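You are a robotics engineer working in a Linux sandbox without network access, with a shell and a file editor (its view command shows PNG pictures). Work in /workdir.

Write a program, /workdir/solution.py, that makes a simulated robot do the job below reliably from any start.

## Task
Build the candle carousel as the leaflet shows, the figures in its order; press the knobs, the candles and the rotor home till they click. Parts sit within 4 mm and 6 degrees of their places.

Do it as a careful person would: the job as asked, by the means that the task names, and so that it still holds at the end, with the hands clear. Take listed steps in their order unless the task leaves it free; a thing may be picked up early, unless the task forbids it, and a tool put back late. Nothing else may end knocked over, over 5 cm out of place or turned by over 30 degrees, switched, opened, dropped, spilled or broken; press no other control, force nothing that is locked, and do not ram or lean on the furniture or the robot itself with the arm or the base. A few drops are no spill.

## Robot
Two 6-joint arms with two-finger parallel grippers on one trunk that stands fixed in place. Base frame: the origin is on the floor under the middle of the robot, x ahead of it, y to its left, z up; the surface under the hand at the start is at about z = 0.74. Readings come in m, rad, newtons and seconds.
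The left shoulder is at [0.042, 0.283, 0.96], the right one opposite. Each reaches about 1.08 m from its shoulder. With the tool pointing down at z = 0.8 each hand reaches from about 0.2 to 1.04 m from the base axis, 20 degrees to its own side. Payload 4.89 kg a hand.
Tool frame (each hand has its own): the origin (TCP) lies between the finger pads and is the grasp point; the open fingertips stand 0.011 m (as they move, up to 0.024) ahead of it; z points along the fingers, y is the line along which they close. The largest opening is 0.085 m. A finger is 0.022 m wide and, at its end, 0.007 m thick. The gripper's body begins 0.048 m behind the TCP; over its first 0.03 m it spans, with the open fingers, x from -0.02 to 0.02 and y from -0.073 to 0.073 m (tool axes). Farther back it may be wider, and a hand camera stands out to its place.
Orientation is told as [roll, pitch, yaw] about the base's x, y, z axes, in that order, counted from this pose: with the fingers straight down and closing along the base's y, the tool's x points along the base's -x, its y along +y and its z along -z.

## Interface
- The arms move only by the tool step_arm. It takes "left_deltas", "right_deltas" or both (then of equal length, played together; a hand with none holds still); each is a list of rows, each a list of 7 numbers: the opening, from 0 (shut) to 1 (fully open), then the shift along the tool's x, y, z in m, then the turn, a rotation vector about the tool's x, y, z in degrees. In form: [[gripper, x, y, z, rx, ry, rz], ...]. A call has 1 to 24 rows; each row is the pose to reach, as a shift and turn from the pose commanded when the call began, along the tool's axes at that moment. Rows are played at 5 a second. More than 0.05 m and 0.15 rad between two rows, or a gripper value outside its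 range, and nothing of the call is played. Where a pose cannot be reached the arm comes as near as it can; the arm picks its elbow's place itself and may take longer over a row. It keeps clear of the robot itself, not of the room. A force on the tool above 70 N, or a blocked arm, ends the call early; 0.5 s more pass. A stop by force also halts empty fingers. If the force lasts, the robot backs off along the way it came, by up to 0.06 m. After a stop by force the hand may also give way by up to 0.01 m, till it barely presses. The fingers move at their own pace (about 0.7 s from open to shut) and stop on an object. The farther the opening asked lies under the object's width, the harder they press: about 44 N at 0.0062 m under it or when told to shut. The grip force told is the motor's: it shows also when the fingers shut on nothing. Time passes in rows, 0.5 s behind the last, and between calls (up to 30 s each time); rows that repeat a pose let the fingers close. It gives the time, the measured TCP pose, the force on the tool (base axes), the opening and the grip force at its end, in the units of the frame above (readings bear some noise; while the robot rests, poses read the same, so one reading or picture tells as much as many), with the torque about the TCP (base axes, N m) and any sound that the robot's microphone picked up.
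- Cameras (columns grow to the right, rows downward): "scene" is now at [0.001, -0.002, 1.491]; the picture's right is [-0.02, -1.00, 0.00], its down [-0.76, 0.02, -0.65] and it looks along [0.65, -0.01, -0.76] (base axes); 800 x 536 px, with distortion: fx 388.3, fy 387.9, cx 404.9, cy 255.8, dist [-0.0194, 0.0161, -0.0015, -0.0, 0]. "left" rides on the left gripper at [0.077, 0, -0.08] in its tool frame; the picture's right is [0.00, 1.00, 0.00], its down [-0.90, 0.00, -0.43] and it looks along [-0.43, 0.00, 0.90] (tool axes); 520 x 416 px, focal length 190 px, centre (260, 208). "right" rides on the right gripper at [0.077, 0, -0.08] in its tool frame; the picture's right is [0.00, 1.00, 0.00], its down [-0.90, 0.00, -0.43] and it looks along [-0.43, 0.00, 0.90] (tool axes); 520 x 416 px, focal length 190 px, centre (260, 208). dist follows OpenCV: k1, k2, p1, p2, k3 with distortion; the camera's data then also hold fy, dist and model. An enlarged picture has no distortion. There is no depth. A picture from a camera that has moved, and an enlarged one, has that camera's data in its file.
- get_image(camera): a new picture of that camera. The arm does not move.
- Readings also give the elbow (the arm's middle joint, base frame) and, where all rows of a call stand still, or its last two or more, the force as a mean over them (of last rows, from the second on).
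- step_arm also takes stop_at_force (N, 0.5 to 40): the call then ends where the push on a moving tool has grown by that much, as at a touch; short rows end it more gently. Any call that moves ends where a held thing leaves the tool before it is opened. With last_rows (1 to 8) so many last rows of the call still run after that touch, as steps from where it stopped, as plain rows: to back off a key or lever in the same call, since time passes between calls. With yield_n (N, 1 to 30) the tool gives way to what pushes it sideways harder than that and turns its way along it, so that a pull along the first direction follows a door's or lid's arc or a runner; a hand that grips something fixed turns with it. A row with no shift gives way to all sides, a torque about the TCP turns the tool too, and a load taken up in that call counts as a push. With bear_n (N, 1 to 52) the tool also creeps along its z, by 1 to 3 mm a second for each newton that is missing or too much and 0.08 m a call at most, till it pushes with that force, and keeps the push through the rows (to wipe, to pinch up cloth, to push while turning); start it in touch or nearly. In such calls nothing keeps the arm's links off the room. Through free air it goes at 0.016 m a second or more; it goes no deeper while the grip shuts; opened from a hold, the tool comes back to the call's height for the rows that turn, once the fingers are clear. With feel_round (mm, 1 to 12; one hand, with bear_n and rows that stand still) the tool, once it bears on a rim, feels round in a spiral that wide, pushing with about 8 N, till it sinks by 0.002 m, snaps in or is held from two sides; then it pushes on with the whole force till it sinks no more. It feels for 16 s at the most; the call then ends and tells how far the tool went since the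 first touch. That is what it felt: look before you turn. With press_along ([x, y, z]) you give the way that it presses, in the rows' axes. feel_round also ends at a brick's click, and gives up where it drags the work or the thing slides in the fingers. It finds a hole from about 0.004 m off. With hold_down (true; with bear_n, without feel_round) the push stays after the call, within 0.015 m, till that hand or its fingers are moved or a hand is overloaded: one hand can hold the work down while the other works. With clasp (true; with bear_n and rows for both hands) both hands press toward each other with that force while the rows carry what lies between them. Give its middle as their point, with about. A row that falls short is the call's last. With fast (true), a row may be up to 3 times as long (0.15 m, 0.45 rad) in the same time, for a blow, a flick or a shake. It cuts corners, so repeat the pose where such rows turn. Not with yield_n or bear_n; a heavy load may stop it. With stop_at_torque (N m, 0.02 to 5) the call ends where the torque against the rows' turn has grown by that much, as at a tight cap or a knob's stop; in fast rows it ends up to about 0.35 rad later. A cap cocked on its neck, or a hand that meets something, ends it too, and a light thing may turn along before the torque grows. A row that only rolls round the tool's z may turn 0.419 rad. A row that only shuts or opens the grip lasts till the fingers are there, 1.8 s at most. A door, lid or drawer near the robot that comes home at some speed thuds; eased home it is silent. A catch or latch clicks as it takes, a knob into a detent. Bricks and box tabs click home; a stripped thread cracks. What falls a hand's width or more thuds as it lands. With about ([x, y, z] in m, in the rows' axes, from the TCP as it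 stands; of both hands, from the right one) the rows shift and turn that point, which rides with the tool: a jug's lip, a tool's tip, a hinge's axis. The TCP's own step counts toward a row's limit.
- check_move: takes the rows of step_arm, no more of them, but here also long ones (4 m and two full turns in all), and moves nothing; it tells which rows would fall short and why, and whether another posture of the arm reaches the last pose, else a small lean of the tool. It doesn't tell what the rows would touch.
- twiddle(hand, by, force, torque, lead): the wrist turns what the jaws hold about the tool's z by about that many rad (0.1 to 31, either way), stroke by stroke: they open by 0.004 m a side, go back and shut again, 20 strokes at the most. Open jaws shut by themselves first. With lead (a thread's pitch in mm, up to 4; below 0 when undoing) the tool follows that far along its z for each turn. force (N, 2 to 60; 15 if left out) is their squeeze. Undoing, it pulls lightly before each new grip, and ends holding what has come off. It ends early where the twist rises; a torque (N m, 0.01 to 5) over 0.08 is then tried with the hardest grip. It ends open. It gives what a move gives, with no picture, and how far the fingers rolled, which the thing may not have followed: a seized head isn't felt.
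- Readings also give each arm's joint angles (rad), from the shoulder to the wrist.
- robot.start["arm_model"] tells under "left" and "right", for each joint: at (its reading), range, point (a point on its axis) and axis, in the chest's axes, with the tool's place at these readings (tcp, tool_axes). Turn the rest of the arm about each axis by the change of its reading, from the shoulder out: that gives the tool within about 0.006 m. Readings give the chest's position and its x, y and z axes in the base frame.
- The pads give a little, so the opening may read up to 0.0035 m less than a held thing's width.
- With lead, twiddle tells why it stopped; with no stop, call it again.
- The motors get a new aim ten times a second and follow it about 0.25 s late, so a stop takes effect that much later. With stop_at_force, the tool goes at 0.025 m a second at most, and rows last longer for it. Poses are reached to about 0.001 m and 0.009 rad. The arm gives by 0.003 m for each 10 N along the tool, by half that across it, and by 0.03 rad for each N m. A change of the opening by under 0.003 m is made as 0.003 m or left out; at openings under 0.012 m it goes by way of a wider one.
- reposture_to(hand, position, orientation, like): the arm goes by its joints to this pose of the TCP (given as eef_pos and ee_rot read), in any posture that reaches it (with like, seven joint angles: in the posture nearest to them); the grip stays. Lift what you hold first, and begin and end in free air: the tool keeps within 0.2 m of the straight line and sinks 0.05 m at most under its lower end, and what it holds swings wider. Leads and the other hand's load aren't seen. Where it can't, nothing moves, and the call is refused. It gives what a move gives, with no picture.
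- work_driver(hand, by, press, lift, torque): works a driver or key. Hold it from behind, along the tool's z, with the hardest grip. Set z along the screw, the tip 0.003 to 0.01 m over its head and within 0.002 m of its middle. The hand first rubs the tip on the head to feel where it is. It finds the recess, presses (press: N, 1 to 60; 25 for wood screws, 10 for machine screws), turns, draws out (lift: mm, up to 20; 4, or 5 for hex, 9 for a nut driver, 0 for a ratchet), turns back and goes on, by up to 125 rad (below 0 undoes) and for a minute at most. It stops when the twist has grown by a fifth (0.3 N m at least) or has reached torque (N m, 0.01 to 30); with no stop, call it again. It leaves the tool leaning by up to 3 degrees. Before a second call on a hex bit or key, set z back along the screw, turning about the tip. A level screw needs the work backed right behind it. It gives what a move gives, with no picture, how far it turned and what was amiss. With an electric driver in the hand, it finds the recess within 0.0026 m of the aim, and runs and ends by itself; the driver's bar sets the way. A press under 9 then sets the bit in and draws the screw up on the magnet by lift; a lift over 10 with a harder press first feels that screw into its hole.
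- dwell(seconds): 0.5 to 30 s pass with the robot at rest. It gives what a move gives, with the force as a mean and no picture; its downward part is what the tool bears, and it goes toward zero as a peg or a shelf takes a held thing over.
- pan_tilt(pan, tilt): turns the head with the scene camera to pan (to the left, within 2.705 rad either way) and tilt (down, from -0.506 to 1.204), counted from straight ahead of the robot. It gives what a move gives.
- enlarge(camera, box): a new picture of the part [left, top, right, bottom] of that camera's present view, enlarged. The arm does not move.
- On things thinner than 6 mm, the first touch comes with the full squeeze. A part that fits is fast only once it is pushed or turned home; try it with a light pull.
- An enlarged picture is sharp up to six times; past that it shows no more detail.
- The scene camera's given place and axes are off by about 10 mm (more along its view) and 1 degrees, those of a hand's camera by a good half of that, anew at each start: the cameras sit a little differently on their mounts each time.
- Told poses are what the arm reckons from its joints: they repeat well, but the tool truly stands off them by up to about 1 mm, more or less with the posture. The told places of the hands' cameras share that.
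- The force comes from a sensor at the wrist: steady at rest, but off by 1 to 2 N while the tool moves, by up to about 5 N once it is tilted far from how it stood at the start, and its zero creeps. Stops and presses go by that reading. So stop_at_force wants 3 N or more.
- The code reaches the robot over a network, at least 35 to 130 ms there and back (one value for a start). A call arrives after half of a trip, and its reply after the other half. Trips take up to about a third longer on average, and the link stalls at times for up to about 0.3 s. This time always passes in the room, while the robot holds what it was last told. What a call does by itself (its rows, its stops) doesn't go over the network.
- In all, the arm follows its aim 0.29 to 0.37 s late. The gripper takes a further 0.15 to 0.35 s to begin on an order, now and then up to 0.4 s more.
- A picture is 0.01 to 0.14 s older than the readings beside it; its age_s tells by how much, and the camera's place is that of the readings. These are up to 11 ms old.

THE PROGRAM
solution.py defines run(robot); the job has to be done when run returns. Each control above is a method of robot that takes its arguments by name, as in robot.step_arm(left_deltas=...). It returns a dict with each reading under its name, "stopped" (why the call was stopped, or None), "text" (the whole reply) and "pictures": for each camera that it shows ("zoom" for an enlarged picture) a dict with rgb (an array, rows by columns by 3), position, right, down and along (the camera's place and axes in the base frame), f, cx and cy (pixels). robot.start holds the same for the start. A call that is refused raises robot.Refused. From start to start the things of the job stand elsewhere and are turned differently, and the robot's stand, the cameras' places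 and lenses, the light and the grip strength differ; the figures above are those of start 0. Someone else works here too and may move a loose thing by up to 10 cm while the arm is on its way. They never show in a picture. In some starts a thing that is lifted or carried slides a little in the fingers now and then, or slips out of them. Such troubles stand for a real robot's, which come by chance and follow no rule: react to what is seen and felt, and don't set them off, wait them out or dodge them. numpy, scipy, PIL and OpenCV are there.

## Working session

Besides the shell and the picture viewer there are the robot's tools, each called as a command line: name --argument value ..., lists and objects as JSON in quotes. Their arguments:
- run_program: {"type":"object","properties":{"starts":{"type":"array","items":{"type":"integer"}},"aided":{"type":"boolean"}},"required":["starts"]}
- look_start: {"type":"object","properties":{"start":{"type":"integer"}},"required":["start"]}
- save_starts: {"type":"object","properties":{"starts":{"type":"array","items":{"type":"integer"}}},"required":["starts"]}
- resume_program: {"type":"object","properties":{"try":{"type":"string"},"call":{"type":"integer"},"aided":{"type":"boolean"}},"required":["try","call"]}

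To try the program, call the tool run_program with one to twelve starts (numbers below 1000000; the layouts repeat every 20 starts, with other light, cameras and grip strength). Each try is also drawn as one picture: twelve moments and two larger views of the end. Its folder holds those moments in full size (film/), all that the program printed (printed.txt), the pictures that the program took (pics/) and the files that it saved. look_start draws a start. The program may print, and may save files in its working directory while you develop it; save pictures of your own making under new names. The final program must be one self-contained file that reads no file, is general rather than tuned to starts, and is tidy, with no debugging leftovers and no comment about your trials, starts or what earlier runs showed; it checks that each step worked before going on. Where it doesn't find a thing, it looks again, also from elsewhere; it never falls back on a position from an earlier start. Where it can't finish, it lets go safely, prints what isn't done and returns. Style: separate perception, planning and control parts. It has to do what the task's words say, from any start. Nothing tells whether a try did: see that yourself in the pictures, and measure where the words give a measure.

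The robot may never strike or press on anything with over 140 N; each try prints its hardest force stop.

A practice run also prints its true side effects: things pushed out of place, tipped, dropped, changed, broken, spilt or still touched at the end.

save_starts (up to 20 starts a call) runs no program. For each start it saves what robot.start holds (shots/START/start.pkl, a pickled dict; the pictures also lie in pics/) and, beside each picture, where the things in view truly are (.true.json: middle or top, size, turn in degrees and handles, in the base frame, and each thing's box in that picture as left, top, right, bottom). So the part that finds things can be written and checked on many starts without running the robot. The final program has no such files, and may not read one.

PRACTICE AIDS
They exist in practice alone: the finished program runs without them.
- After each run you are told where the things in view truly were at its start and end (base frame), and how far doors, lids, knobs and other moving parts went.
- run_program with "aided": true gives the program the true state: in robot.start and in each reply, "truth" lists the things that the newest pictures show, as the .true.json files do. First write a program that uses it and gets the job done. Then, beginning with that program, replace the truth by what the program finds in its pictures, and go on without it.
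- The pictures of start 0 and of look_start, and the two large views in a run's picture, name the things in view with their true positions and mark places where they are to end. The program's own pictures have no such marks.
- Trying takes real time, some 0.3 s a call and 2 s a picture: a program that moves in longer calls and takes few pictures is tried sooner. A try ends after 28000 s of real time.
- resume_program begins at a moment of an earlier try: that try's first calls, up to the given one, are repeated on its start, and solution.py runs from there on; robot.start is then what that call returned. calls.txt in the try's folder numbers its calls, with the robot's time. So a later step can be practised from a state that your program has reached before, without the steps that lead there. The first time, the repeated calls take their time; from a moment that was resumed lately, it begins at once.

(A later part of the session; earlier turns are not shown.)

```bash
cd /workdir && cat src/scene.py src/kinematics.py src/arm.py
```

```text
from fallen import *
# ======================================================================================
# Perception, part 4: keeping track of the build, the loose parts and what a hand holds.
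# ======================================================================================

SEEN = 0.5


def drift(kind, first, second):
    """How far a thing's ends (and its rim, unless it is round) lie apart in two poses."""
    ends = np.array([0 * UP, kind.height * UP] + [(kind.radius, 0, 0)] * bool(kind.symmetry))
    return np.linalg.norm(transform(first, ends) - transform(second, ends), axis=1).max()


def is_in_view(thing, views, others):
    return sum(len(view.outline(thing.kind, thing.pose, others)[0]) for view in views) >= 25


def measure_resting(part, views, others):
    """Measures a loose part from close by; a tall one may lean, and one that lies may be propped up."""
    pose, kind = part.pose, part.kind
    if kind is KNOB and lies(pose):
        starts = [nudged(pose, turns(pose, part.middle, UP * yaw)[0]) for yaw in np.arange(8) * np.pi / 4]
        part = max((sharpen(Thing(kind, start), views, 6 * MM, others) for start in starts), key=lambda seen: seen.quality)
    else:
        part = sharpen(part, views, 6 * MM, others)
    level = unit(np.cross(part.pose[:3, 2], UP)) if lies(pose) else None
    leans = [level * DEG] if lies(pose) else np.eye(3)[:2] * (0.5 * DEG if kind in (SPINDLE, POST, CANDLE) else 0.05 * DEG)
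    return fit(part, views, np.vstack([table_freedom(part, MM), turns(part.pose, part.middle, *leans)]), others=others)


def measure_seated(part, views, others, proud):
    """Measures a built part: it may lean or be turned and, if `proud`, may not be down on its seat."""
    kind, pose, foot = part.kind, part.pose, part.pose[:3, 3]
    x, y, z = pose[:3, :3].T
    if kind in (SPINDLE, POST):
        swing = 2 * MM / kind.height
        sweeps = [(row, 14 if kind is SPINDLE else 4) for row in turns(pose, foot, x * swing, y * swing)]
        pose = best_aligned(kind, pose_grid(pose, *sweeps), views, 2 * MM, others, pull=3)[1]
    else:
        sweeps = zip(shifts(x * MM, y * MM, z * MM), (2, 2, 12 * proud))
        pose = best_aligned(kind, pose_grid(pose, *sweeps), views, MM, others, pull=3)[1]
    lean = {TURNTABLE: 2.0, BEARING: 0.1}.get(kind, 1.0) * DEG
    freedom = np.vstack([shifts(x * 0.5 * MM, y * 0.5 * MM, z * (0.5 if proud else 0.05) * MM),
                         turns(pose, pose[:3, 3], x * lean, y * lean, z * (3 if kind.symmetry else 0.01) * DEG)])
    return fit(Thing(kind, pose), views, freedom, slack=2.5 * MM, others=others)


def peg_height(turntable, peg, view, others):
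    """How high a peg (a point of the turntable) is in a view from the side; the turntable tips easily."""
    pose = turntable.pose
    outward = unit(pose[:3, :3] @ (peg * (1, 1, 0)))
    tips = turns(pose, pose[:3, 3], np.cross(UP, outward) * 0.8 * DEG, outward * DEG)
    sweeps = zip(np.vstack([tips, shifts(outward * MM)]), (12, 2, 2))
    return transform(best_aligned(TURNTABLE, pose_grid(pose, *sweeps), [view], 0.7 * MM, others)[1], peg)[2]


def settled_in_hand(part, grasp_point):
    """A part's pose in the tool's frame once the pads have turned it flush and centred it."""
    closing = part.pose[1, :3]
    if part.kind is CROSSBAR:
        flush = np.array([0, np.sign(closing[1]), 0])
    else:
        flush = unit(closing * ((0, 0, 1) if abs(closing[2]) > 0.7 else (1, 1, 0)))
    axes = part.pose[:3, :3] @ turn(np.cross(flush, closing))
    return make_pose(transform(part.pose, grasp_point) * (1, 0, 1) - axes @ grasp_point, axes)


def measure_gripped(load, view):
    """Measures a part (given in the tool's frame) that the pads have shut on, but not yet lifted."""
    part = Thing(load.kind, view.tool @ load.pose)
    x, y, z, pivot = view.tool[:3].T
    spin = 4 * DEG if part.kind.wheel else 0.2 * DEG
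    freedom = np.vstack([shifts(np.cross(y, UP) * MM, y * 0.2 * MM, UP * 0.05 * MM),
                         turns(part.pose, pivot, y * 0.2 * DEG, np.cross(y, UP) * 0.2 * DEG),
                         turns(part.pose, part.middle, UP * spin)])
    seen = fit(part, [view], freedom, slack=2 * MM)
    return Thing(load.kind, inverse(view.tool) @ seen.pose, seen.quality)


def measure_held(load, view):
    """Measures a carried part (given in the tool's frame), which may have slid and swung between the pads."""
    part, (x, y, z, pivot) = Thing(load.kind, view.tool @ load.pose), view.tool[:3].T
    pivot = pivot + 12 * MM * z

    def refined(start, play):
        freedom = np.vstack([shifts(x * play, y * 0.1 * MM, z * play),
                             turns(start, pivot, x * 0.2 * DEG, y * play / 0.03, z * 0.2 * DEG)])
        return fit(part, [view], freedom, start)

    swing = np.clip(1.2 * MM / np.linalg.norm(part.cloud - pivot, axis=1).max(), 0.5 * DEG, 3 * DEG)
    sweeps = zip(np.vstack([shifts(x * MM, z * MM), turns(part.pose, pivot, y * swing)]), (8, 12, 8))
    still = refined(part.pose, 0.1 * MM)
    slid = refined(best_aligned(part.kind, pose_grid(part.pose, *sweeps), [view], 1.2 * MM, pull=5)[1], 2 * MM)
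    seen = slid if slid.quality > still.quality + 0.15 else still
    if load.kind is CROSSBAR:
        seen = fit(seen, [view], turns(seen.pose, pivot, y * 2 * DEG))
    return Thing(load.kind, inverse(view.tool) @ seen.pose, seen.quality)


class Scene:
    """What is known of the table: the base, the parts built onto it (by step), the loose parts and the rest."""

    def __init__(self, base):
        self.base, self.floor = base, base.pose[2, 3]
        self.built, self.loose, self.racked = {}, [], []
        self.rack, self.stands = None, []
        self.clutter = self.places = np.zeros((0, 3))

    @property
    def things(self):
        return [self.base, *self.built.values(), *self.loose, *self.stands, *([self.rack] if self.rack else [])]

    @property
    def build_cloud(self):
        return np.vstack([thing.cloud for thing in (self.base, *self.built.values())])

    @property
    def wanted(self):
        """The kinds of the parts that are still to be built in, but whose place is not known."""
        known = Counter(part.kind for part in self.loose)
        return list((Counter(step.kind for step in LEAFLET if step not in self.built) - known).elements())

    def near(self, point, reach, *besides):
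        return [thing for thing in self.things if thing not in besides
                and np.linalg.norm((thing.middle - point)[:2]) < reach + thing.kind.radius]

    def obstacles(self, *besides, sway=True):
        things = [thing for thing in self.things if thing not in besides]
        if sway and SPINDLE_STEP in self.built and CROSSBAR_STEP not in self.built:
            things.append(Thing(SWAY, self.seat(SPINDLE_STEP)))
        return cKDTree(np.vstack([self.clutter, *(thing.cloud for thing in things)]))

    # ---- the build

    def seat(self, step):
        """Where a step's part belongs, given how its host stands."""
        host = self.built[step.host] if step.host else self.base
        seat = host.pose @ upright(np.array(step.place) * MM)
        return upright(seat[:3, 3], heading(seat[:3, 0])) if step is SPINDLE_STEP else seat

    def move(self, host, pose):
        """Moves the base (host None) or a built part, with all that it carries."""
        thing = self.built[host] if host else self.base
        change = pose @ inverse(thing.pose)
        thing.pose = pose
        for step, part in self.built.items():
            if step.host is host:
                self.move(step, change @ part.pose)

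    def undo(self, host):
        """Strikes a step, and those that rest on it, from the built ones."""
        for step in [step for step in self.built if step.host is host]:
            self.undo(step)
        return self.built.pop(host)

    def measure_base(self, views):
        """Measures the base anew; tells whether it was found, or None if the views do not show its place."""
        views = [view for view in views if view.shows(view.project(self.base.cloud)).mean() > 0.5]
        if not views:
            return None
        seen = sharpen(self.base, views, 4 * MM, self.near(self.base.middle, 0.15, self.base))
        if seen.quality > SEEN:
            self.move(None, seen.pose)
        return bool(seen.quality > SEEN)

    def measure_built(self, step, views, proud=False):
        """Measures a built part anew; tells whether it was found, or None if the views do not show its place."""
        part = self.built[step]
        others = self.near(self.base.middle, 0.15, part)
        if not is_in_view(part, views, others):
            return None
        if part.kind.wheel:
            self.move(step, self.turned(step, views, others))
        seen = measure_seated(part, views, others, proud)
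        if seen.quality > SEEN:
            self.move(step, seen.pose)
        return bool(seen.quality > SEEN)

    def turned(self, step, views, others):
        """The turntable's or the rotor's pose after it may have turned by itself; figures tell by how much."""
        part = self.built[step]
        figures = [figure for figure in self.built if figure.host is step]
        if not figures:
            return nearest_turn(Thing(part.kind, aligned(part.kind, part.pose, views, 3 * MM, others, False)), part.pose)
        poses = np.array([part.pose @ upright((0, 0, 0), yaw) for yaw in np.arange(0, 360, 2) * DEG])
        scores = sum(colour_scores(figure.kind, poses @ upright(np.array(figure.place) * MM), views) for figure in figures)
        return poses[ndimage.gaussian_filter1d(scores, 3, mode="wrap").argmax()]

    def is_home(self, step):
        """Whether a built part is down on its seat and stands straight on it."""
        error = inverse(self.seat(step)) @ self.built[step].pose
        return np.hypot(*error[:2, 3]) < 3 * MM and abs(error[2, 3]) < 2.5 * MM and lean_of(error) < 7 * DEG

    def settle(self, step):
        """Takes a part that is home to be exactly as high as its seat."""
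        seat, pose = self.seat(step), self.built[step].pose
        self.move(step, shifted(pose, -seat[:3, 2] * (inverse(seat) @ pose)[2, 3]))

    # ---- the table

    @staticmethod
    def mask(views, things):
        for view, thing in itertools.product(views, things):
            view.mask(thing.kind.solids, thing.pose)

    def take_stock(self, views):
        """Brings everything on the table up to date, from views that cover it."""
        grid, on_table = table_top(views, self.floor)
        self.stands = find_stands(views, grid, on_table)
        self.mask(views, [self.base, *self.built.values(), *self.stands])
        self.find_rack(views)
        self.loose = [part for part in self.loose if part in self.racked or self.is_still_there(part, views)]
        self.mask(views, self.things)
        for kind in sorted(self.wanted, key=lambda kind: -kind.radius):
            self.add(find_part(kind, views, self.floor, [kind is KNOB], others=self.stands), views)
        self.places = grid[::4, ::4][ndimage.binary_erosion(on_table, iterations=24)[::4, ::4]]
        clutter = find_clutter(views, grid, on_table)
        known = cKDTree(np.vstack([thing.cloud[:, :2] for thing in (self.base, *self.built.values(), *self.loose)]))
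        self.clutter = clutter[known.query(clutter[:, :2])[0] > 10 * MM]

    def is_still_there(self, thing, views):
        return sharpen(thing, views, 3 * MM, self.near(thing.middle, 0.2, thing)).quality > 0.6

    def find_rack(self, views):
        if self.rack and self.is_still_there(self.rack, views):
            return
        rack = find_part(RACK, views, self.floor, [False], others=self.stands, tries=2)
        if rack and self.rack:
            for part in self.racked:
                part.pose = rack.pose @ inverse(self.rack.pose) @ part.pose
        elif rack:
            self.racked = [Thing(kind, rack.pose @ upright(np.r_[place, RACK_FLOOR] * MM))
                           for kind in (SPINDLE, POST, CANDLE) for place in RACK_PLACES[kind.name]]
            self.loose += self.racked
        self.rack = rack or self.rack

    def add(self, part, views):
        if part:
            self.loose.append(part)
            self.mask(views, [part])

    def remove(self, part):
        self.loose.remove(part)
        self.racked = [other for other in self.racked if other is not part]
from scene import *
# ======================================================================================
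# Planning, part 1: the arm's postures.
# ======================================================================================

# Beyond these joint angles, or with its wrist nearer to the trunk, an arm may meet the robot itself.
SELF_CLEAR_LIMITS = (0.87, np.inf, 2.65, 4.1, np.inf, np.inf)
TRUNK_ROOM = 0.2


class Kinematics:
    """Elbow-up postures of one arm, measured from the model that the robot tells."""

    def __init__(self, model, chest):
        points, axes = np.array(model["point"]) + chest, np.array(model["axis"])
        self.root, self.side = points[0], np.sign(points[0, 1])
        self.upper_arm, self.forearm = (np.linalg.norm(np.cross(points[b] - points[a], axes[1]))
                                        for a, b in ((1, 3), (3, 4)))
        self.offset = (points[6] - points[0]) @ axes[1]
        self.wrist = abs((points[6] - points[5]) @ axes[5])
        self.tool = abs((model["tcp"] + chest - points[5]) @ axes[6])
        self.limits = np.delete(np.array(model["range"]), 2, axis=0) + (0.12, -0.12)
        self.limits[:, 1] = np.minimum(self.limits[:, 1], SELF_CLEAR_LIMITS)

    def posture(self, pose):
        """Joint angles and points along the middle of the links for a tool pose, or None if out of reach."""
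        along = pose[:3, 2]
        centre = pose[:3, 3] - self.tool * along
        span = np.linalg.norm((centre - self.root)[:2])
        if span < 2 * abs(self.offset) or np.hypot(*centre[:2]) < TRUNK_ROOM:
            return None
        azimuth = heading(centre - self.root) - np.arcsin(self.offset / span)
        ahead, across = about_z(azimuth).T[:2]
        if abs(along @ across) > 0.82:
            return None
        swivel = unit(np.cross(along, across))
        wrist = centre - self.wrist * swivel - self.offset * across
        out, rise = (wrist - self.root) @ ahead, (wrist - self.root)[2]
        cosine = (out ** 2 + rise ** 2 - self.upper_arm ** 2 - self.forearm ** 2) / (2 * self.upper_arm * self.forearm)
        if abs(cosine) > 0.97:
            return None
        bend = np.arccos(cosine)
        lift = np.arctan2(out, rise) - np.arctan2(self.forearm * np.sin(bend), self.upper_arm + self.forearm * cosine)
        joints = np.array([-self.side * azimuth, lift, bend, lift + bend + np.arctan2(swivel[2], swivel @ ahead),
                           np.arccos(-self.side * along @ across),
                           -self.side * np.arctan2(swivel @ pose[:3, 1], -swivel @ pose[:3, 0])])
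        if np.any(joints < self.limits[:, 0]) or np.any(joints > self.limits[:, 1]):
            return None
        elbow = self.root + self.upper_arm * (np.sin(lift) * ahead + np.cos(lift) * UP)
        inward = np.sign(self.offset) * across
        knee = centre - self.wrist * swivel
        links = [(elbow, wrist), (wrist - 0.03 * inward, knee), (knee - 0.035 * swivel, centre),
                 (centre - 0.035 * along, centre + 0.06 * along)]
        return joints, np.vstack([np.linspace(start, end, count) for (start, end), count in zip(links, (14, 7, 6, 4))])
from planner import *
# ======================================================================================
# Control, part 1: one arm.
# ======================================================================================

FULL_OPENING = 0.085
EMPTY_WIDTH = 2.5 * MM
ROWS_PER_CALL = 24
LIGHT_PUSH = 1.4


class Trouble(Exception):
    """Something did not go as planned, so that the step has to be tried anew; `place` is where to look."""

    def __init__(self, message, place=None):
        super().__init__(message)
        self.place = place


class Arm:
    """Plays paths, keeps track of the commanded pose (`aim`) and of what it holds, and takes pictures."""

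    def __init__(self, robot, name):
        self.robot, self.name = robot, name
        self.clicked = False
        self.read(robot.start)
        self.aim, self.opening = self.pose, FULL_OPENING
        self.kinematics = Kinematics(robot.start["arm_model"][name], np.array(robot.start["chest position"]))
        self.camera = Camera(robot.start["pictures"][name], self.pose)
        self.load = None
        self.parked = False

    @property
    def effort(self):
        return 0.3 * self.parked

    @property
    def carried(self):
        """The load where it is now."""
        return Thing(self.load.kind, self.pose @ self.load.pose)

    def read(self, reply):
        axes = Rotation.from_euler("xyz", reply[f"{self.name}_ee_rot"]).as_matrix() @ tool_axes(0)
        self.pose = make_pose(reply[f"{self.name}_eef_pos"], axes)
        self.force = np.array(reply[f"{self.name}_wrist_force"])
        self.width = reply[f"{self.name}_width"]
        for sound in re.findall(r"snap|click|pop", str(reply.get("heard"))):
            self.clicked = sound != "pop"

    def deltas(self, poses):
        steps = [inverse(self.aim) @ pose for pose in poses]
        rows = [[self.opening / FULL_OPENING, *step[:3, 3], *turn_vector(step[:3, :3]) / DEG] for step in steps]
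        return {f"{self.name}_deltas": np.array(rows).tolist()}

    def play(self, poses, **options):
        """Plays one row for each pose; tells whether all of them ran."""
        for first in range(0, len(poses), ROWS_PER_CALL):
            chunk = poses[first:first + ROWS_PER_CALL]
            reply = self.robot.step_arm(**self.deltas(chunk), **options)
            self.read(reply)
            felt = reply["stopped"] and "as much as was asked" in reply["stopped"]
            self.aim = self.got_to(chunk[-1]) if felt else self.pose if reply["stopped"] else chunk[-1]
            if self.load and self.width < EMPTY_WIDTH:
                part, self.load = self.carried, None
                raise Trouble(f"the {part.kind.name} slipped out of the fingers", part.middle)
            if reply["stopped"]:
                return False
        return True

    def got_to(self, end):
        """The pose on the way from the aim to `end` that the tool has come to."""
        run = (end - self.aim)[:3, 3]
        return between(self.aim, end, (self.pose - self.aim)[:3, 3] @ run / max(run @ run, 1e-12))

    def move(self, *corners, stride=0.04):
        """Moves through free air and comes to rest."""
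        arrived = self.play(rows_along([self.aim, *corners], stride) + [corners[-1]])
        miss = np.linalg.norm((self.pose - self.aim)[:3, 3])
        self.aim = between(self.aim, self.pose, 0.25 if miss < 2 * MM else 1.0)
        if not arrived or miss > 5 * MM:
            raise Trouble("the arm did not arrive")

    def feel(self, goal, stride, force):
        """Moves straight toward a pose till something pushes back; tells whether it got there."""
        before, way = self.force, unit((goal - self.aim)[:3, 3])
        arrived = self.play(rows_along([self.aim, goal], stride, stride / 0.1), stop_at_force=force)
        return arrived and (before - self.force) @ way < force / 2

    def steady(self, goal, point):
        """Nudges the tool so that a point that rides with it comes nearer to where the goal has it."""
        for _ in range(2):
            miss = transform(goal, point) - transform(self.pose, point)
            if np.hypot(*miss[:2]) > 0.45 * MM:
                self.play([shifted(self.aim, 0.8 * miss * (1, 1, 0.5))])

    def sink(self, way, steps):
        """Goes on in small steps, and stops after the first that meets a light push; tells whether none did."""
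        before = self.force
        for _ in range(steps):
            self.play([shifted(self.aim, way / steps)])
            if (before - self.force) @ unit(way) > LIGHT_PUSH:
                return False
        return True

    def set_fingers(self, opening):
        self.opening = opening
        self.play([self.aim])

    def view(self, box, through_load=False):
        picture = self.robot.enlarge(camera=self.name, box=box)["pictures"]["zoom"]
        return View(picture, self.camera, self.width, None if through_load else self.load)

    def look_at(self, points, room, through_load=False):
        return self.view(self.camera.box_around(self.pose, points, room), through_load)
```

```bash
cd /workdir && cat src/planner.py; cat tmp/dev.py; cat tmp/st.py tmp/ed.py
```

```text
from kinematics import *
# ======================================================================================
# Planning, part 2: free room and routes.
# ======================================================================================

LINK_RADIUS = 0.045
WRIST_RADIUS, WRIST_START, WRIST_END = 0.039, -0.096, -0.2
SIGHT_LINE = np.linspace((0.077, 0, -0.08), (0.02, 0, -0.005), 10)
TOUCHING = 0.5 * MM
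TRAVEL_ROOM = 12 * MM
DETOURS = ((0.6, 0.1, 1.08), (0.5, 0.25, 1.15), (0.6, 0.1, 1.22), (0.7, 0.3, 1.15))


def rows_along(corners, stride, swing=0.13):
    """Poses from the first corner through the others, at most `stride` m and `swing` rad apart."""
    poses = []
    for start, end in zip(corners, corners[1:]):
        step = inverse(start) @ end
        count = int(max(np.linalg.norm(step[:3, 3]) / stride, np.linalg.norm(turn_vector(step[:3, :3])) / swing)) + 1
        poses += [between(start, end, (k + 1) / count) for k in range(count)]
    return poses


def at_height(pose, height):
    return shifted(pose, UP * (height - pose[2, 3]))


def glides(start, end):
    """Straight ways between two tool poses, with the hand turning the short and the long way round."""
    first, last = (Rotation.from_matrix(pose[:3, :3] @ tool_axes(0)).as_euler("ZXY") for pose in (start, end))
    short = wrap(last - first)
    for change in (short, short - (np.copysign(2 * np.pi, short[0]), 0, 0)):
        count = int(max(np.linalg.norm((end - start)[:3, 3]) / 0.035, np.linalg.norm(change) / 0.125)) + 1
        yield [make_pose((start + share * (end - start))[:3, 3],
                         Rotation.from_euler("ZXY", first + share * change).as_matrix() @ tool_axes(0))
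               for share in np.linspace(0, 1, count + 1)]


class Room:
    """The free room for one arm with a given opening and load (a thing in the tool's frame)."""

    def __init__(self, obstacles, floor, kinematics, opening, load=None):
        self.obstacles, self.floor, self.kinematics = obstacles, floor, kinematics
        blocks, extras = zip(*hand_blocks(round(opening, 3)))
        self.middles, self.halves = np.array([(block.middle, block.half) for block in blocks]).transpose(1, 0, 2)
        self.vertices = np.array([block.vertices for block in blocks])
        self.extras = np.array([*extras, 4 * MM, 15 * MM])
        self.load = None if load is None else load.cloud[::len(load.cloud) // 200 + 1]

    def gaps(self, tool, links, reaching_down):
        """How far each piece of the hand, the wrist and the arm stays from everything else.

        Fingers that are `reaching_down` may end close over the table or over a thing.
        """
        near = self.obstacles.query_ball_point(transform(tool, (0, 0, -0.085)), 0.15)
        points = np.vstack([self.obstacles.data[near], UP * 9])
        local = transform(inverse(tool), points)
        soles = transform(tool, self.vertices)[..., 2].min(axis=1)
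        excess = np.maximum(np.abs(local[:, None] - self.middles) - self.halves, 0)
        distances = np.sqrt(np.einsum("ijk,ijk->ij", excess, excess))
        finger = (self.extras[:-2] == 0) & reaching_down
        distances[finger & (points[:, 2:] < soles - TOUCHING)] = 1
        hand = np.minimum(distances.min(axis=0), np.where(finger, 1, soles - self.floor))
        wrist = np.hypot(np.maximum(np.hypot(*local[:, :2].T) - WRIST_RADIUS, 0),
                         local[:, 2] - np.clip(local[:, 2], WRIST_END, WRIST_START)).min()
        arm = min(self.obstacles.query(links, distance_upper_bound=0.1)[0].min(), links[:, 2].min() - self.floor)
        return np.r_[hand, wrist, arm - LINK_RADIUS]

    def is_blind(self, tool):
        """Whether something stands between the camera and the fingers."""
        return self.obstacles.query(transform(tool, SIGHT_LINE), distance_upper_bound=9 * MM)[0].min() < np.inf

    def crowding(self, tool):
        """A cost that grows as the arm comes close to things; infinite if it touches or cannot reach."""
        posture = self.kinematics.posture(tool)
        if posture is None:
            return np.inf
        gaps = self.gaps(tool, posture[1], True)
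        if gaps.min() < TOUCHING:
            return np.inf
        return np.exp((self.extras - gaps) / (3 * MM)).sum() + 1.5 * self.is_blind(tool)

    def is_roomy(self, tool):
        """Whether the arm and its load stay well clear of everything."""
        posture = self.kinematics.posture(tool)
        if posture is None:
            return False
        if self.load is not None:
            load = transform(tool, self.load)
            gap = min(self.obstacles.query(load, distance_upper_bound=0.05)[0].min(), load[:, 2].min() - self.floor)
            if gap < 1.5 * TRAVEL_ROOM:
                return False
        return np.all(self.gaps(tool, posture[1], False) > TRAVEL_ROOM + self.extras)

    def lookouts(self, tool, rise):
        """The lowest roomy pose at least `rise` over this one, and two beside it for a look from both sides."""
        for height in tool[2, 3] + rise + np.arange(0, 0.3, 0.015):
            top = at_height(tool, height)
            if self.is_roomy(top):
                for sides in ((-1, 1), (-2, 0), (2, 0)):
                    poses = [shifted(top, side * 0.035 * tool[:3, 1]) for side in sides]
                    if all(self.is_roomy(between(top, pose, share)) for pose in poses for share in (0.5, 1)):
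                        return top, poses
        return None

    def tops(self, tool):
        """The roomy poses that are reached by going straight up from this one, which may be among things."""
        shaft = (shifted(tool, UP * rise) for rise in np.arange(0, 0.4, 0.012))
        shaft = itertools.dropwhile(lambda pose: not self.is_roomy(pose), shaft)
        shaft = itertools.takewhile(lambda pose: self.crowding(pose) < np.inf, shaft)
        return list(filter(self.is_roomy, list(shaft)[::3]))

    def glide(self, starts, ends):
        """The lowest straight and roomy way from one of the starts to one of the ends, or None.

        It lingers at both ends, so that the arm cuts no corner.
        """
        for start, end in sorted(itertools.product(starts, ends), key=lambda pair: pair[0][2, 3] + pair[1][2, 3]):
            for poses in glides(start, end):
                postures = [self.kinematics.posture(pose) for pose in poses]
                if None in postures or np.abs(np.diff([joints for joints, _ in postures], axis=0)).max() > 0.6:
                    continue
                if all(map(self.is_roomy, poses)):
                    return [start, start, *poses, end, end]
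        return None

    def route(self, start, goal):
        """Poses that lead up from the start, across and down to the goal, if need be by a detour; or None."""
        exits, entries = self.tops(start), self.tops(goal)
        direct = self.glide(exits, entries)
        if direct:
            return [*direct, goal]
        for x, y, z in DETOURS:
            via = [make_pose((x, self.kinematics.side * y, z), tool_axes(0))]
            there, onward = self.glide(exits, via), self.glide(via, entries)
            if there and onward:
                return [*there, *onward, goal]
        return None


# ======================================================================================
# Planning, part 3: how to hold a part so that it can be both taken and put in.
# ======================================================================================

GRASP_PLAY = 10 * MM
RELEASE_PLAY = 7 * MM
TIP_ROOM = 1.5 * MM
LOOK_RISE = 0.06
SPINS = np.arange(0, 360, 15) * DEG
HANDY_AREA = np.array([(0.38, -0.4), (0.74, 0.4)])


@dataclass
class Grip:
    """Where a part is held: its width there and the height of the pads' lowest corner on it (mm).

    tilts: the angles (degrees) that the fingers may make with its axis when it stands.
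    """
    width: float
    sole: float
    tilts: tuple = (0, 15, 30, -15)

    def tool_pose(self, tilt, inset=None):
        """The tool's pose in the part's frame; the part's axis passes `inset` mm inside that corner."""
        inset = np.interp(abs(tilt), (0, 15, 40), (11, 6, 4)) if inset is None else inset
        axes, side = tool_axes(0, tilt * DEG), np.copysign(1, tilt)
        corner = np.array([-side * inset, 0, self.sole]) * MM
        return make_pose(corner - axes @ (side * 11 * MM, 0, finger_reach(self.width * MM)), axes)


FIGURE_GRIP = Grip(24, 2, (0, 15, 25, 35, 45, -15, -30))
GRIPS = {BEARING: Grip(20, 8), SPINDLE: Grip(6, 130), TURNTABLE: Grip(17.5, 7.5, (35, 42, 50)),
         GNOME: FIGURE_GRIP, SNOWMAN: FIGURE_GRIP, FIR: FIGURE_GRIP, POST: Grip(16.5, 88),
         CROSSBAR: Grip(24, 2, (0, 15, -15)), KNOB: Grip(18, 2), CANDLE: Grip(14, 34), ROTOR: Grip(16, 24, (0, 15, -15))}


@dataclass(eq=False)
class Grasp:
    """The tool's pose in a part's frame as the fingers shut (`pick`) and once they have it (`hold`)."""
    pick: np.ndarray
    hold: np.ndarray
    width: float
    cost: float


def off_the_table(part, tool, width):
    """A tool pose in the part's frame, drawn back till the open fingers clear the table; and by how much."""
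    corners = np.vstack([block.vertices for block, extra in hand_blocks(width + GRASP_PLAY) if not extra])
    world = part.pose @ tool
    sunk = part.cloud[:, 2].min() + TIP_ROOM - transform(world, corners)[:, 2].min()
    back = max(sunk, 0) / max(-world[2, 2], 1e-3)
    return tool @ make_pose(-back * UP), back


def standing_grasps(part):
    """From any side. An upright hand is liked, with the camera on the side that sees the work."""
    grip = GRIPS[part.kind]
    for tilt, spin in itertools.product(grip.tilts, SPINS):
        hold = upright((0, 0, 0), spin) @ grip.tool_pose(tilt)
        yield Grasp(hold, hold, grip.width * MM, 0.4 * (tilt < 0) + 0.006 * abs(tilt))


def bar_grasps(part):
    """Across the middle of the bar; if the hand leans aside, the bar tips flush with the pads."""
    grip = GRIPS[part.kind]
    for tilt, spin, roll in itertools.product(grip.tilts, (0, np.pi), (0, -4, 4, -8, 8)):
        tipped = make_pose(axes=turn([roll * DEG, 0, 0]))
        pick, _ = off_the_table(part, tipped @ upright((0, 0, 0), spin) @ grip.tool_pose(tilt), grip.width * MM)
        yield Grasp(pick, inverse(tipped) @ pick, grip.width * MM, 0.4 * (tilt < 0) + 0.01 * abs(tilt) + 0.15 * abs(roll))


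def lying_grasps(part):
    """Across a part that lies on its side, with the fingers as deep as the table lets them."""
    grip = GRIPS[part.kind]
    for tilt, side, roll in itertools.product((90, 80, 70, 60, 45), (1, -1), (0, -8, 8, -15, 15)):
        tool = grip.tool_pose(side * tilt, 22 * np.cos(tilt * DEG) - (grip.width / 2 - TIP_ROOM / MM))
        hold, back = off_the_table(part, upright((0, 0, 0), (90 - 90 * side + roll) * DEG) @ tool, grip.width * MM)
        yield Grasp(hold, hold, grip.width * MM, 0.4 * (side < 0) + 0.012 * (90 - tilt) + 0.5 * back / MM)


def endwise_grasps(part):
    """A short part that lies on its side, by its two ends: good only for moving it over the table."""
    for tilt, yaw in itertools.product((0, 15, 30, -15, -30), (-np.pi / 2, np.pi / 2)):
        axes = tool_axes(heading(part.pose[:3, 2]) + yaw, tilt * DEG)
        hold, _ = off_the_table(part, inverse(part.pose) @ make_pose(part.middle, axes), part.kind.height)
        yield Grasp(hold, hold, part.kind.height, 0.5 + 0.02 * abs(tilt))


def grasps_of(part):
    if part.kind is CROSSBAR:
        return list(bar_grasps(part))
    return list(lying_grasps(part) if lies(part.pose) else standing_grasps(part))


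@dataclass(eq=False)
class Transfer:
    """A way to take a part somewhere: by which arm, held how, and to which pose."""
    arm: object
    grasp: Grasp
    goal: np.ndarray
    cost: float


class TransferPlanner:
    """Weighs the ways of moving one part by how near the arm comes to things at either end."""

    def __init__(self, arms, scene, part):
        self.arms, self.scene, self.part = arms, scene, part
        self.before, self.after = scene.obstacles(), scene.obstacles(part)
        self.close_by = scene.obstacles(part, sway=part.kind not in (TURNTABLE, CROSSBAR))
        self.known = {}

    def room(self, arm, opening, hold=None):
        """The room on the way to the part, or, given how it is held, on the way with it."""
        load = None if hold is None else Thing(self.part.kind, inverse(hold))
        return Room(self.after if load else self.before, self.scene.floor, arm.kinematics, opening, load)

    def crowding(self, arm, tool, opening):
        key = (arm, opening, (tool.round(4) + 0.0).tobytes())
            self.known[key] = Room(self.close_by, self.scene.floor, arm.kinematics, opening).crowding(tool)

    def shaft(self, arm, tool, opening, rise, hold=None):
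        """The lookout over a pose, and what the way down from there adds to the pose's crowding."""
        key = (arm, opening, (tool.round(4) + 0.0).tobytes(), rise)
            top, _ = self.room(arm, opening, hold).lookouts(tool, rise) or (None, None)
            self.known[key] = top, np.inf
            if top is not None:
                way = top[2, 3] - tool[2, 3]
                worst = max(self.crowding(arm, shifted(tool, UP * up), opening) for up in np.arange(0, way, 0.012))
                self.known[key] = top, worst - self.crowding(arm, tool, opening) + 2 * way

    def options(self, grasps, goals):
        for arm, grasp in itertools.product(self.arms, grasps):
            pick = self.part.pose @ grasp.pick
            taking = 0 if arm.load else grasp.cost + arm.effort + self.crowding(arm, pick, grasp.width + GRASP_PLAY)
            for goal in goals if taking < np.inf else ():
                place = goal @ grasp.hold
                swing = np.arccos(np.clip((np.sum(pick[:3, :3] * place[:3, :3]) - 1) / 2, -1, 1))
                cost = taking + self.crowding(arm, place, grasp.width + RELEASE_PLAY) + 0.12 * swing
                if cost < np.inf:
                    yield Transfer(arm, grasp, goal, cost)

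    def best(self, grasps, goals, rise):
        """The best transfer with a clear route, coming in at least `rise` over one of the goals; or None."""
        best, routes_left = None, 25
        for option in sorted(self.options(grasps, goals), key=lambda option: option.cost):
            if not routes_left or best and best.cost < option.cost + 0.6:
                break
            arm, grasp, pick = option.arm, option.grasp, self.part.pose @ option.grasp.pick
            opening = grasp.width + GRASP_PLAY
            above_pick, taking = (pick, 0) if arm.load else self.shaft(arm, pick, opening, LOOK_RISE)
            above_goal, leaving = self.shaft(arm, option.goal @ grasp.hold, grasp.width + RELEASE_PLAY, rise, grasp.hold)
            option.cost += taking + leaving
            if option.cost < (best.cost if best else np.inf):
                routes_left -= 1
                if (self.room(arm, grasp.width, grasp.hold).route(pick, above_goal)
                        and (arm.load or self.room(arm, opening).route(arm.aim, above_pick))):
                    best = option
        return best

    def grasps(self, endwise=False):
        """The grasps to choose from: just the present one if the part is in a hand."""
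        arm = self.arms[0]
        if arm.load:
            return [Grasp(inverse(arm.load.pose), inverse(arm.load.pose), arm.width, 0.0)]
        endwise = endwise and lies(self.part.pose) and self.part.kind in (KNOB, BEARING)
        return grasps_of(self.part) + (list(endwise_grasps(self.part)) if endwise else [])

    def to_seat(self, step):
        seat, period = self.scene.seat(step), {TURNTABLE: 4, CROSSBAR: 12, ROTOR: 3}.get(step.kind, 1)
        goals = [seat @ upright((0, 0, 0), yaw) for yaw in SPINS[::period]]
        return self.best(self.grasps(), goals, rise_for(step))

    def to_open_place(self):
        """A transfer to the place on the table that has the most room."""
        places, kind = self.scene.places, self.part.kind
        places = places[np.all((places[:, :2] > HANDY_AREA[0]) & (places[:, :2] < HANDY_AREA[1]), axis=1)]
        room = np.minimum(cKDTree(self.after.data[:, :2]).query(places[:, :2])[0], max(kind.radius, kind.height / 2) + 0.11)
        place = places[np.argmax(room - 0.05 * np.linalg.norm(places - self.part.middle, axis=1))]
        goals = [upright(place, yaw) @ rest for yaw in SPINS for rest in rests_like(self.part)]
        return self.best(self.grasps(endwise=True), goals, LOOK_RISE)


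def rise_for(step):
    """How high over its seat a part is brought for a look."""
    return step.depth * MM + 0.04


def rests_like(part):
    """How a part may be set down on the table, with its middle over the origin."""
    stands = lean_of(part.pose) < 45 * DEG and part.kind not in (SPINDLE, POST, CANDLE)
    if stands or part.kind.symmetry:
        return [np.eye(4)]
    spin = heading(-part.pose[2, :2])
    return [lying_pose(part.kind) @ upright((0, 0, 0), -spin)]


# ======================================================================================
# Planning, part 4: the way down onto a seat.
# ======================================================================================

CROSSBAR_DIP = 2.5 * DEG


def gates_of(scene, step):
    """Where a part meets a tip or a mouth on its way down, as (pose, its own point there); and where it ends.

    The crossbar comes down aslant, so that it meets one post after the other.
    """
    seat, foot = scene.seat(step), np.zeros(3)
    if step.kind not in (TURNTABLE, CROSSBAR):
        return [(seat @ upright(UP * step.depth * MM), foot)], seat
    spindle = scene.built[SPINDLE_STEP]
    tip = transform(spindle.pose, UP * SPINDLE.height)
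    if step.kind is TURNTABLE:
        seat = upright(spindle.pose[:3, 3] + np.array(step.place) * MM, heading(seat[:3, 0]))
        return [(make_pose(tip, seat[:3, :3]), foot), (at_height(seat, tip[2] - 0.02), foot)], seat
    first, second = (transform(scene.built[post].pose, UP * POST.height) for post in POST_STEPS)
    seat = at_height(upright((first + second) / 2, heading(first - second)), seat[2, 3])
    aslant, holes = seat[:3, :3] @ turn([0, CROSSBAR_DIP, 0]), np.c_[SOCKET_PLACES, (0, 0)] * MM
    return [(make_pose(top - aslant @ hole, aslant), hole) for top, hole in zip((tip, first, second), (foot, *holes))], seat


class HoleSearch:
    """Where to aim next, given where a hole was expected and the spots at which a part did not go in."""

    SPOTS = table_grid(np.array([(-4, -4), (4.1, 4.1)]) * MM, 0.25 * MM, 0).reshape(-1, 3)

    def __init__(self, expected):
        self.spots = self.SPOTS + expected
        self.odds = np.exp(-np.linalg.norm(self.SPOTS, axis=1) / MM)

    def caught_from(self, spots):
        return np.exp(-(np.linalg.norm((spots[..., None, :] - self.spots)[..., :2], axis=-1) / (0.85 * MM)) ** 4)

    def rule_out(self, spot):
        self.odds *= 1 - 0.9 * self.caught_from(spot)

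    def best_spot(self):
        return self.spots[np.argmax(self.caught_from(self.spots) @ self.odds)]
# ---- development footer (never in the final file)
import pickle, sys, time, traceback, io
np.set_printoptions(precision=1,suppress=True,linewidth=200)
DEV=dict(resume=None,stop=None,verbose=True)
KINDS={k.name:k for k in list(globals().values()) if isinstance(k,Kind)}
class Proxy:
    def __init__(s,robot,n=0): s._r=robot; s.n=n; s.start=robot.start; s.Refused=robot.Refused; s.log=[]; s.last=None; s.pics={}
    def __getattr__(s,name):
        f=getattr(s._r,name)
        def call(**kw):
            r=f(**kw); s.n+=1; s.last=r
            for p in r.get('pictures',{}).values(): p['n']=s.n; s.pics[s.n]=cv2.imencode('.jpg',p['rgb'][...,::-1],[cv2.IMWRITE_JPEG_QUALITY,98,cv2.IMWRITE_JPEG_SAMPLING_FACTOR,cv2.IMWRITE_JPEG_SAMPLING_FACTOR_444])[1]
            s.log.append((s.n,name,kw,{k:({c:{a:b for a,b in p.items() if a!='rgb'} for c,p in v.items()} if k=='pictures' else v) for k,v in r.items()}))
            if name not in('enlarge','get_image'):
                odd=[l for l in r['text'].split('\n') if not l.startswith(('t:','left_','right_','chest','head pan','left joints','right joints'))]
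                odd=[l for l in odd if 'by as much as was asked' not in l]
                if odd: say('  !',' | '.join(odd)[:400])
            return r
        return call
PX=[None]; FITS=[]
def say(*a): print('[%d]'%PX[0].n,*a)
class P_(pickle.Pickler):
    def persistent_id(s,o):
        if isinstance(o,Proxy): return 'robot'
        if isinstance(o,Kind): return 'k'+o.name
        if isinstance(o,Step): return 's%d'%LEAFLET.index(o)
        if isinstance(o,type) and globals().get(o.__name__) is o: return 'c'+o.__name__
class U_(pickle.Unpickler):
    def persistent_load(s,p): return PX[0] if p=='robot' else KINDS[p[1:]] if p[0]=='k' else LEAFLET[int(p[1:])] if p[0]=='s' else globals()[p[1:]]
def dvec(a,b): return np.r_[(b[:3,3]-a[:3,3])*1000,turn_vector(b[:3,:3]@a[:3,:3].T)/DEG]
def eul(T):
    a=Rotation.from_matrix(T[:3,:3]@tool_axes(0)).as_euler('ZXY')/DEG; return '%.0f/%.0f/%.0f'%(a[0],-a[2],a[1])
_vinit=View.__init__
def vinit(s,picture,camera,opening,load=None):
    _vinit(s,picture,camera,opening,load); s.rec=dict(n=picture.get('n'),pic={k:v for k,v in picture.items() if k!='rgb'},opening=opening,load=load and (load.kind.name,load.pose))
View.__init__=vinit
def vrec(v): return dict(v.rec,mount=v.camera.mount,corr=v.camera.correction.copy(),tone=v.camera.table_tone)
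_fit=fit
def fit(thing,views,freedom,start=None,slack=1.5*MM,others=()):
    r=_fit(thing,views,freedom,start,slack,others); who=sys._getframe(1).f_code.co_name
    if who=='measure_seated': thing=sys._getframe(1).f_locals['part']
    if len(views)<15 and who!='recalibrate' and sys._getframe(2).f_code.co_name!='<genexpr>':
        FITS.append(dict(n=PX[0].n,who=who,kind=thing.kind.name,prior=thing.pose,start=start,pose=r.pose,q=r.quality,freedom=freedom,slack=slack,views=[vrec(v) for v in views],others=[(o.kind.name,o.pose) for o in others]))
        if DEV['verbose']: say('  fit#%d'%(len(FITS)-1),who,thing.kind.name,'q%.2f'%r.quality,dvec(thing.pose,r.pose))
    return r
_cal=calibrate
def calibrate(views,base,*a):
    r=_cal(views,base,*a); camera=views[0].camera
    if len(views)<10:
        FITS.append(dict(n=PX[0].n,who='cal',kind='base',prior=base.pose,pose=r.pose,q=r.quality,views=[vrec(v) for v in views],others=[]))
        say('  cal',len(views),'q%.2f'%r.quality,dvec(base.pose,r.pose),dvec(np.eye(4),camera.correction))
    return r
def wrap_method(cls,name,before=None,after=None):
    f=getattr(cls,name)
    def g(s,*a,**k):
        if before: before(s,*a,**k)
        r=f(s,*a,**k)
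        if after: after(s,r,*a,**k)
        return r
    setattr(cls,name,g)
def where(s): return (inverse(W[0].scene.base.pose)@s.carried.pose)[:3,3]*1000
wrap_method(Arm,'sink',after=lambda s,r,*a:say('  sink',r,'F',s.force,'part',where(s)))
def after_play(s,r,poses,**o):
    if DEV['verbose'] and s.load and (sys._getframe(2).f_code.co_name=='press' or o.get('stop_at_force')==6 or not r):
        h=''
        if s.load and W[0].scene: h=(inverse(W[0].scene.base.pose)@s.carried.pose)[:3,3]*1000
        say('  play',len(poses),o.get('stop_at_force',''),r,'F',s.force,'w%.1f'%(s.width*1000),'err',dvec(s.aim,s.pose)[:3],'part',h)
wrap_method(Arm,'play',after=after_play)
wrap_method(Builder,'plan',after=lambda s,r,part,*a:say(' plan',part.kind.name,r[0].arm.name,'pick',eul(part.pose@r[0].grasp.pick),'place',eul(r[0].goal@r[0].grasp.hold),'cost %.1f'%r[0].cost,'' if r[1] else 'STAGING'))
class Halt(BaseException): pass
def before_build(s,step):
    i=LEAFLET.index(step); say('STEP',i,step.kind.name,'t=%.0f'%PX[0].last['t'] if PX[0].last and 't' in PX[0].last else '')
    with open('state_%d.pkl'%i,'wb') as f: P_(f).dump((PX[0].n,s))
    if DEV['stop']==i: raise Halt
wrap_method(Builder,'build',before=before_build,after=lambda s,r,step:say(' built',step.kind.name,dvec(np.eye(4),inverse(s.scene.seat(step))@s.scene.built[step].pose)[:3],'lean %.1f'%(lean_of(s.scene.built[step].pose)/DEG)))
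W=[None]
wrap_method(Builder,'host_height',after=lambda s,r,*a:r and say('  peg height %.1f'%((r-s.scene.base.pose[2,3])*1000)))
_build=Builder.build
def build(s,step):
    if DEV.get('only') is None or LEAFLET.index(step) in DEV['only']: return _build(s,step)
Builder.build=build
wrap_method(Builder,'__init__',after=lambda s,r,*a:W.__setitem__(0,s))
_run=run
def run(robot):
    PX[0]=px=Proxy(robot); t0=time.time(); out=sys.stdout; sys.stdout=buf=io.StringIO()
    try:
        if DEV['resume']:
            d,i=DEV['resume']; px.n,w=U_(open('/workdir/runs/%s/state_%d.pkl'%(d,i),'rb')).load(); W[0]=w
            work(w)
        else: _run(px)
    except Halt: pass
    except Exception:
        print(traceback.format_exc()[-DEV.get('tb',300):]); P_(open('state_err.pkl','wb')).dump((px.n,W[0]))
    sys.stdout=out; print(''.join(l for l in buf.getvalue().splitlines(True) if any(w in l for w in DEV.get('keys',('!','Trouble','Error','Not done','NOT'))))[-700:]); open('full.txt','w').write(buf.getvalue())
    print('real %.0f s, calls %d'%(time.time()-t0,px.n))
    pickle.dump(dict(log=px.log,pics=px.pics,fits=FITS,start={k:v for k,v in px.start.items() if k!='pictures'}),open('log.pkl','wb'))
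# offline: exec the dev build and load a state pickle
import os,sys; os.environ['OMP_NUM_THREADS']='1'
import types
M=types.ModuleType('<run_path>'); sys.modules['<run_path>']=M
exec(compile(open('/workdir/solution.py').read(),'solution.py','exec'),M.__dict__)
globals().update({k:v for k,v in M.__dict__.items() if not k.startswith('__')})
class _PX: n=0; last=None
PX[0]=_PX()
def state(run,i):
    return U_(open('/workdir/runs/%s/state_%s.pkl'%(run,i),'rb')).load()[1]
def getlog(s): return pickle.load(open('/workdir/runs/%s/log.pkl'%s,'rb'))
def pose_at(L,n,name):
    r=[e for e in L['log'] if e[0]<=n and e[1]!='enlarge'][-1][3]
    return make_pose(r[name+'_eef_pos'],Rotation.from_euler('xyz',r[name+'_ee_rot']).as_matrix()@tool_axes(0))
def sub(f,a,b,n=1):
    f='/workdir/'+f; t=open(f).read(); assert t.count(a)>=1,(f,a); open(f,'w').write(t.replace(a,b,n))
def redef(f,start,end,new):
    """replace from the line starting with `start` up to (not including) `end` (None: EOF)"""
    f='/workdir/'+f; t=open(f).read(); i=t.index(start); j=t.index(end,i+1) if end else len(t); open(f,'w').write(t[:i]+new+t[j:])
```

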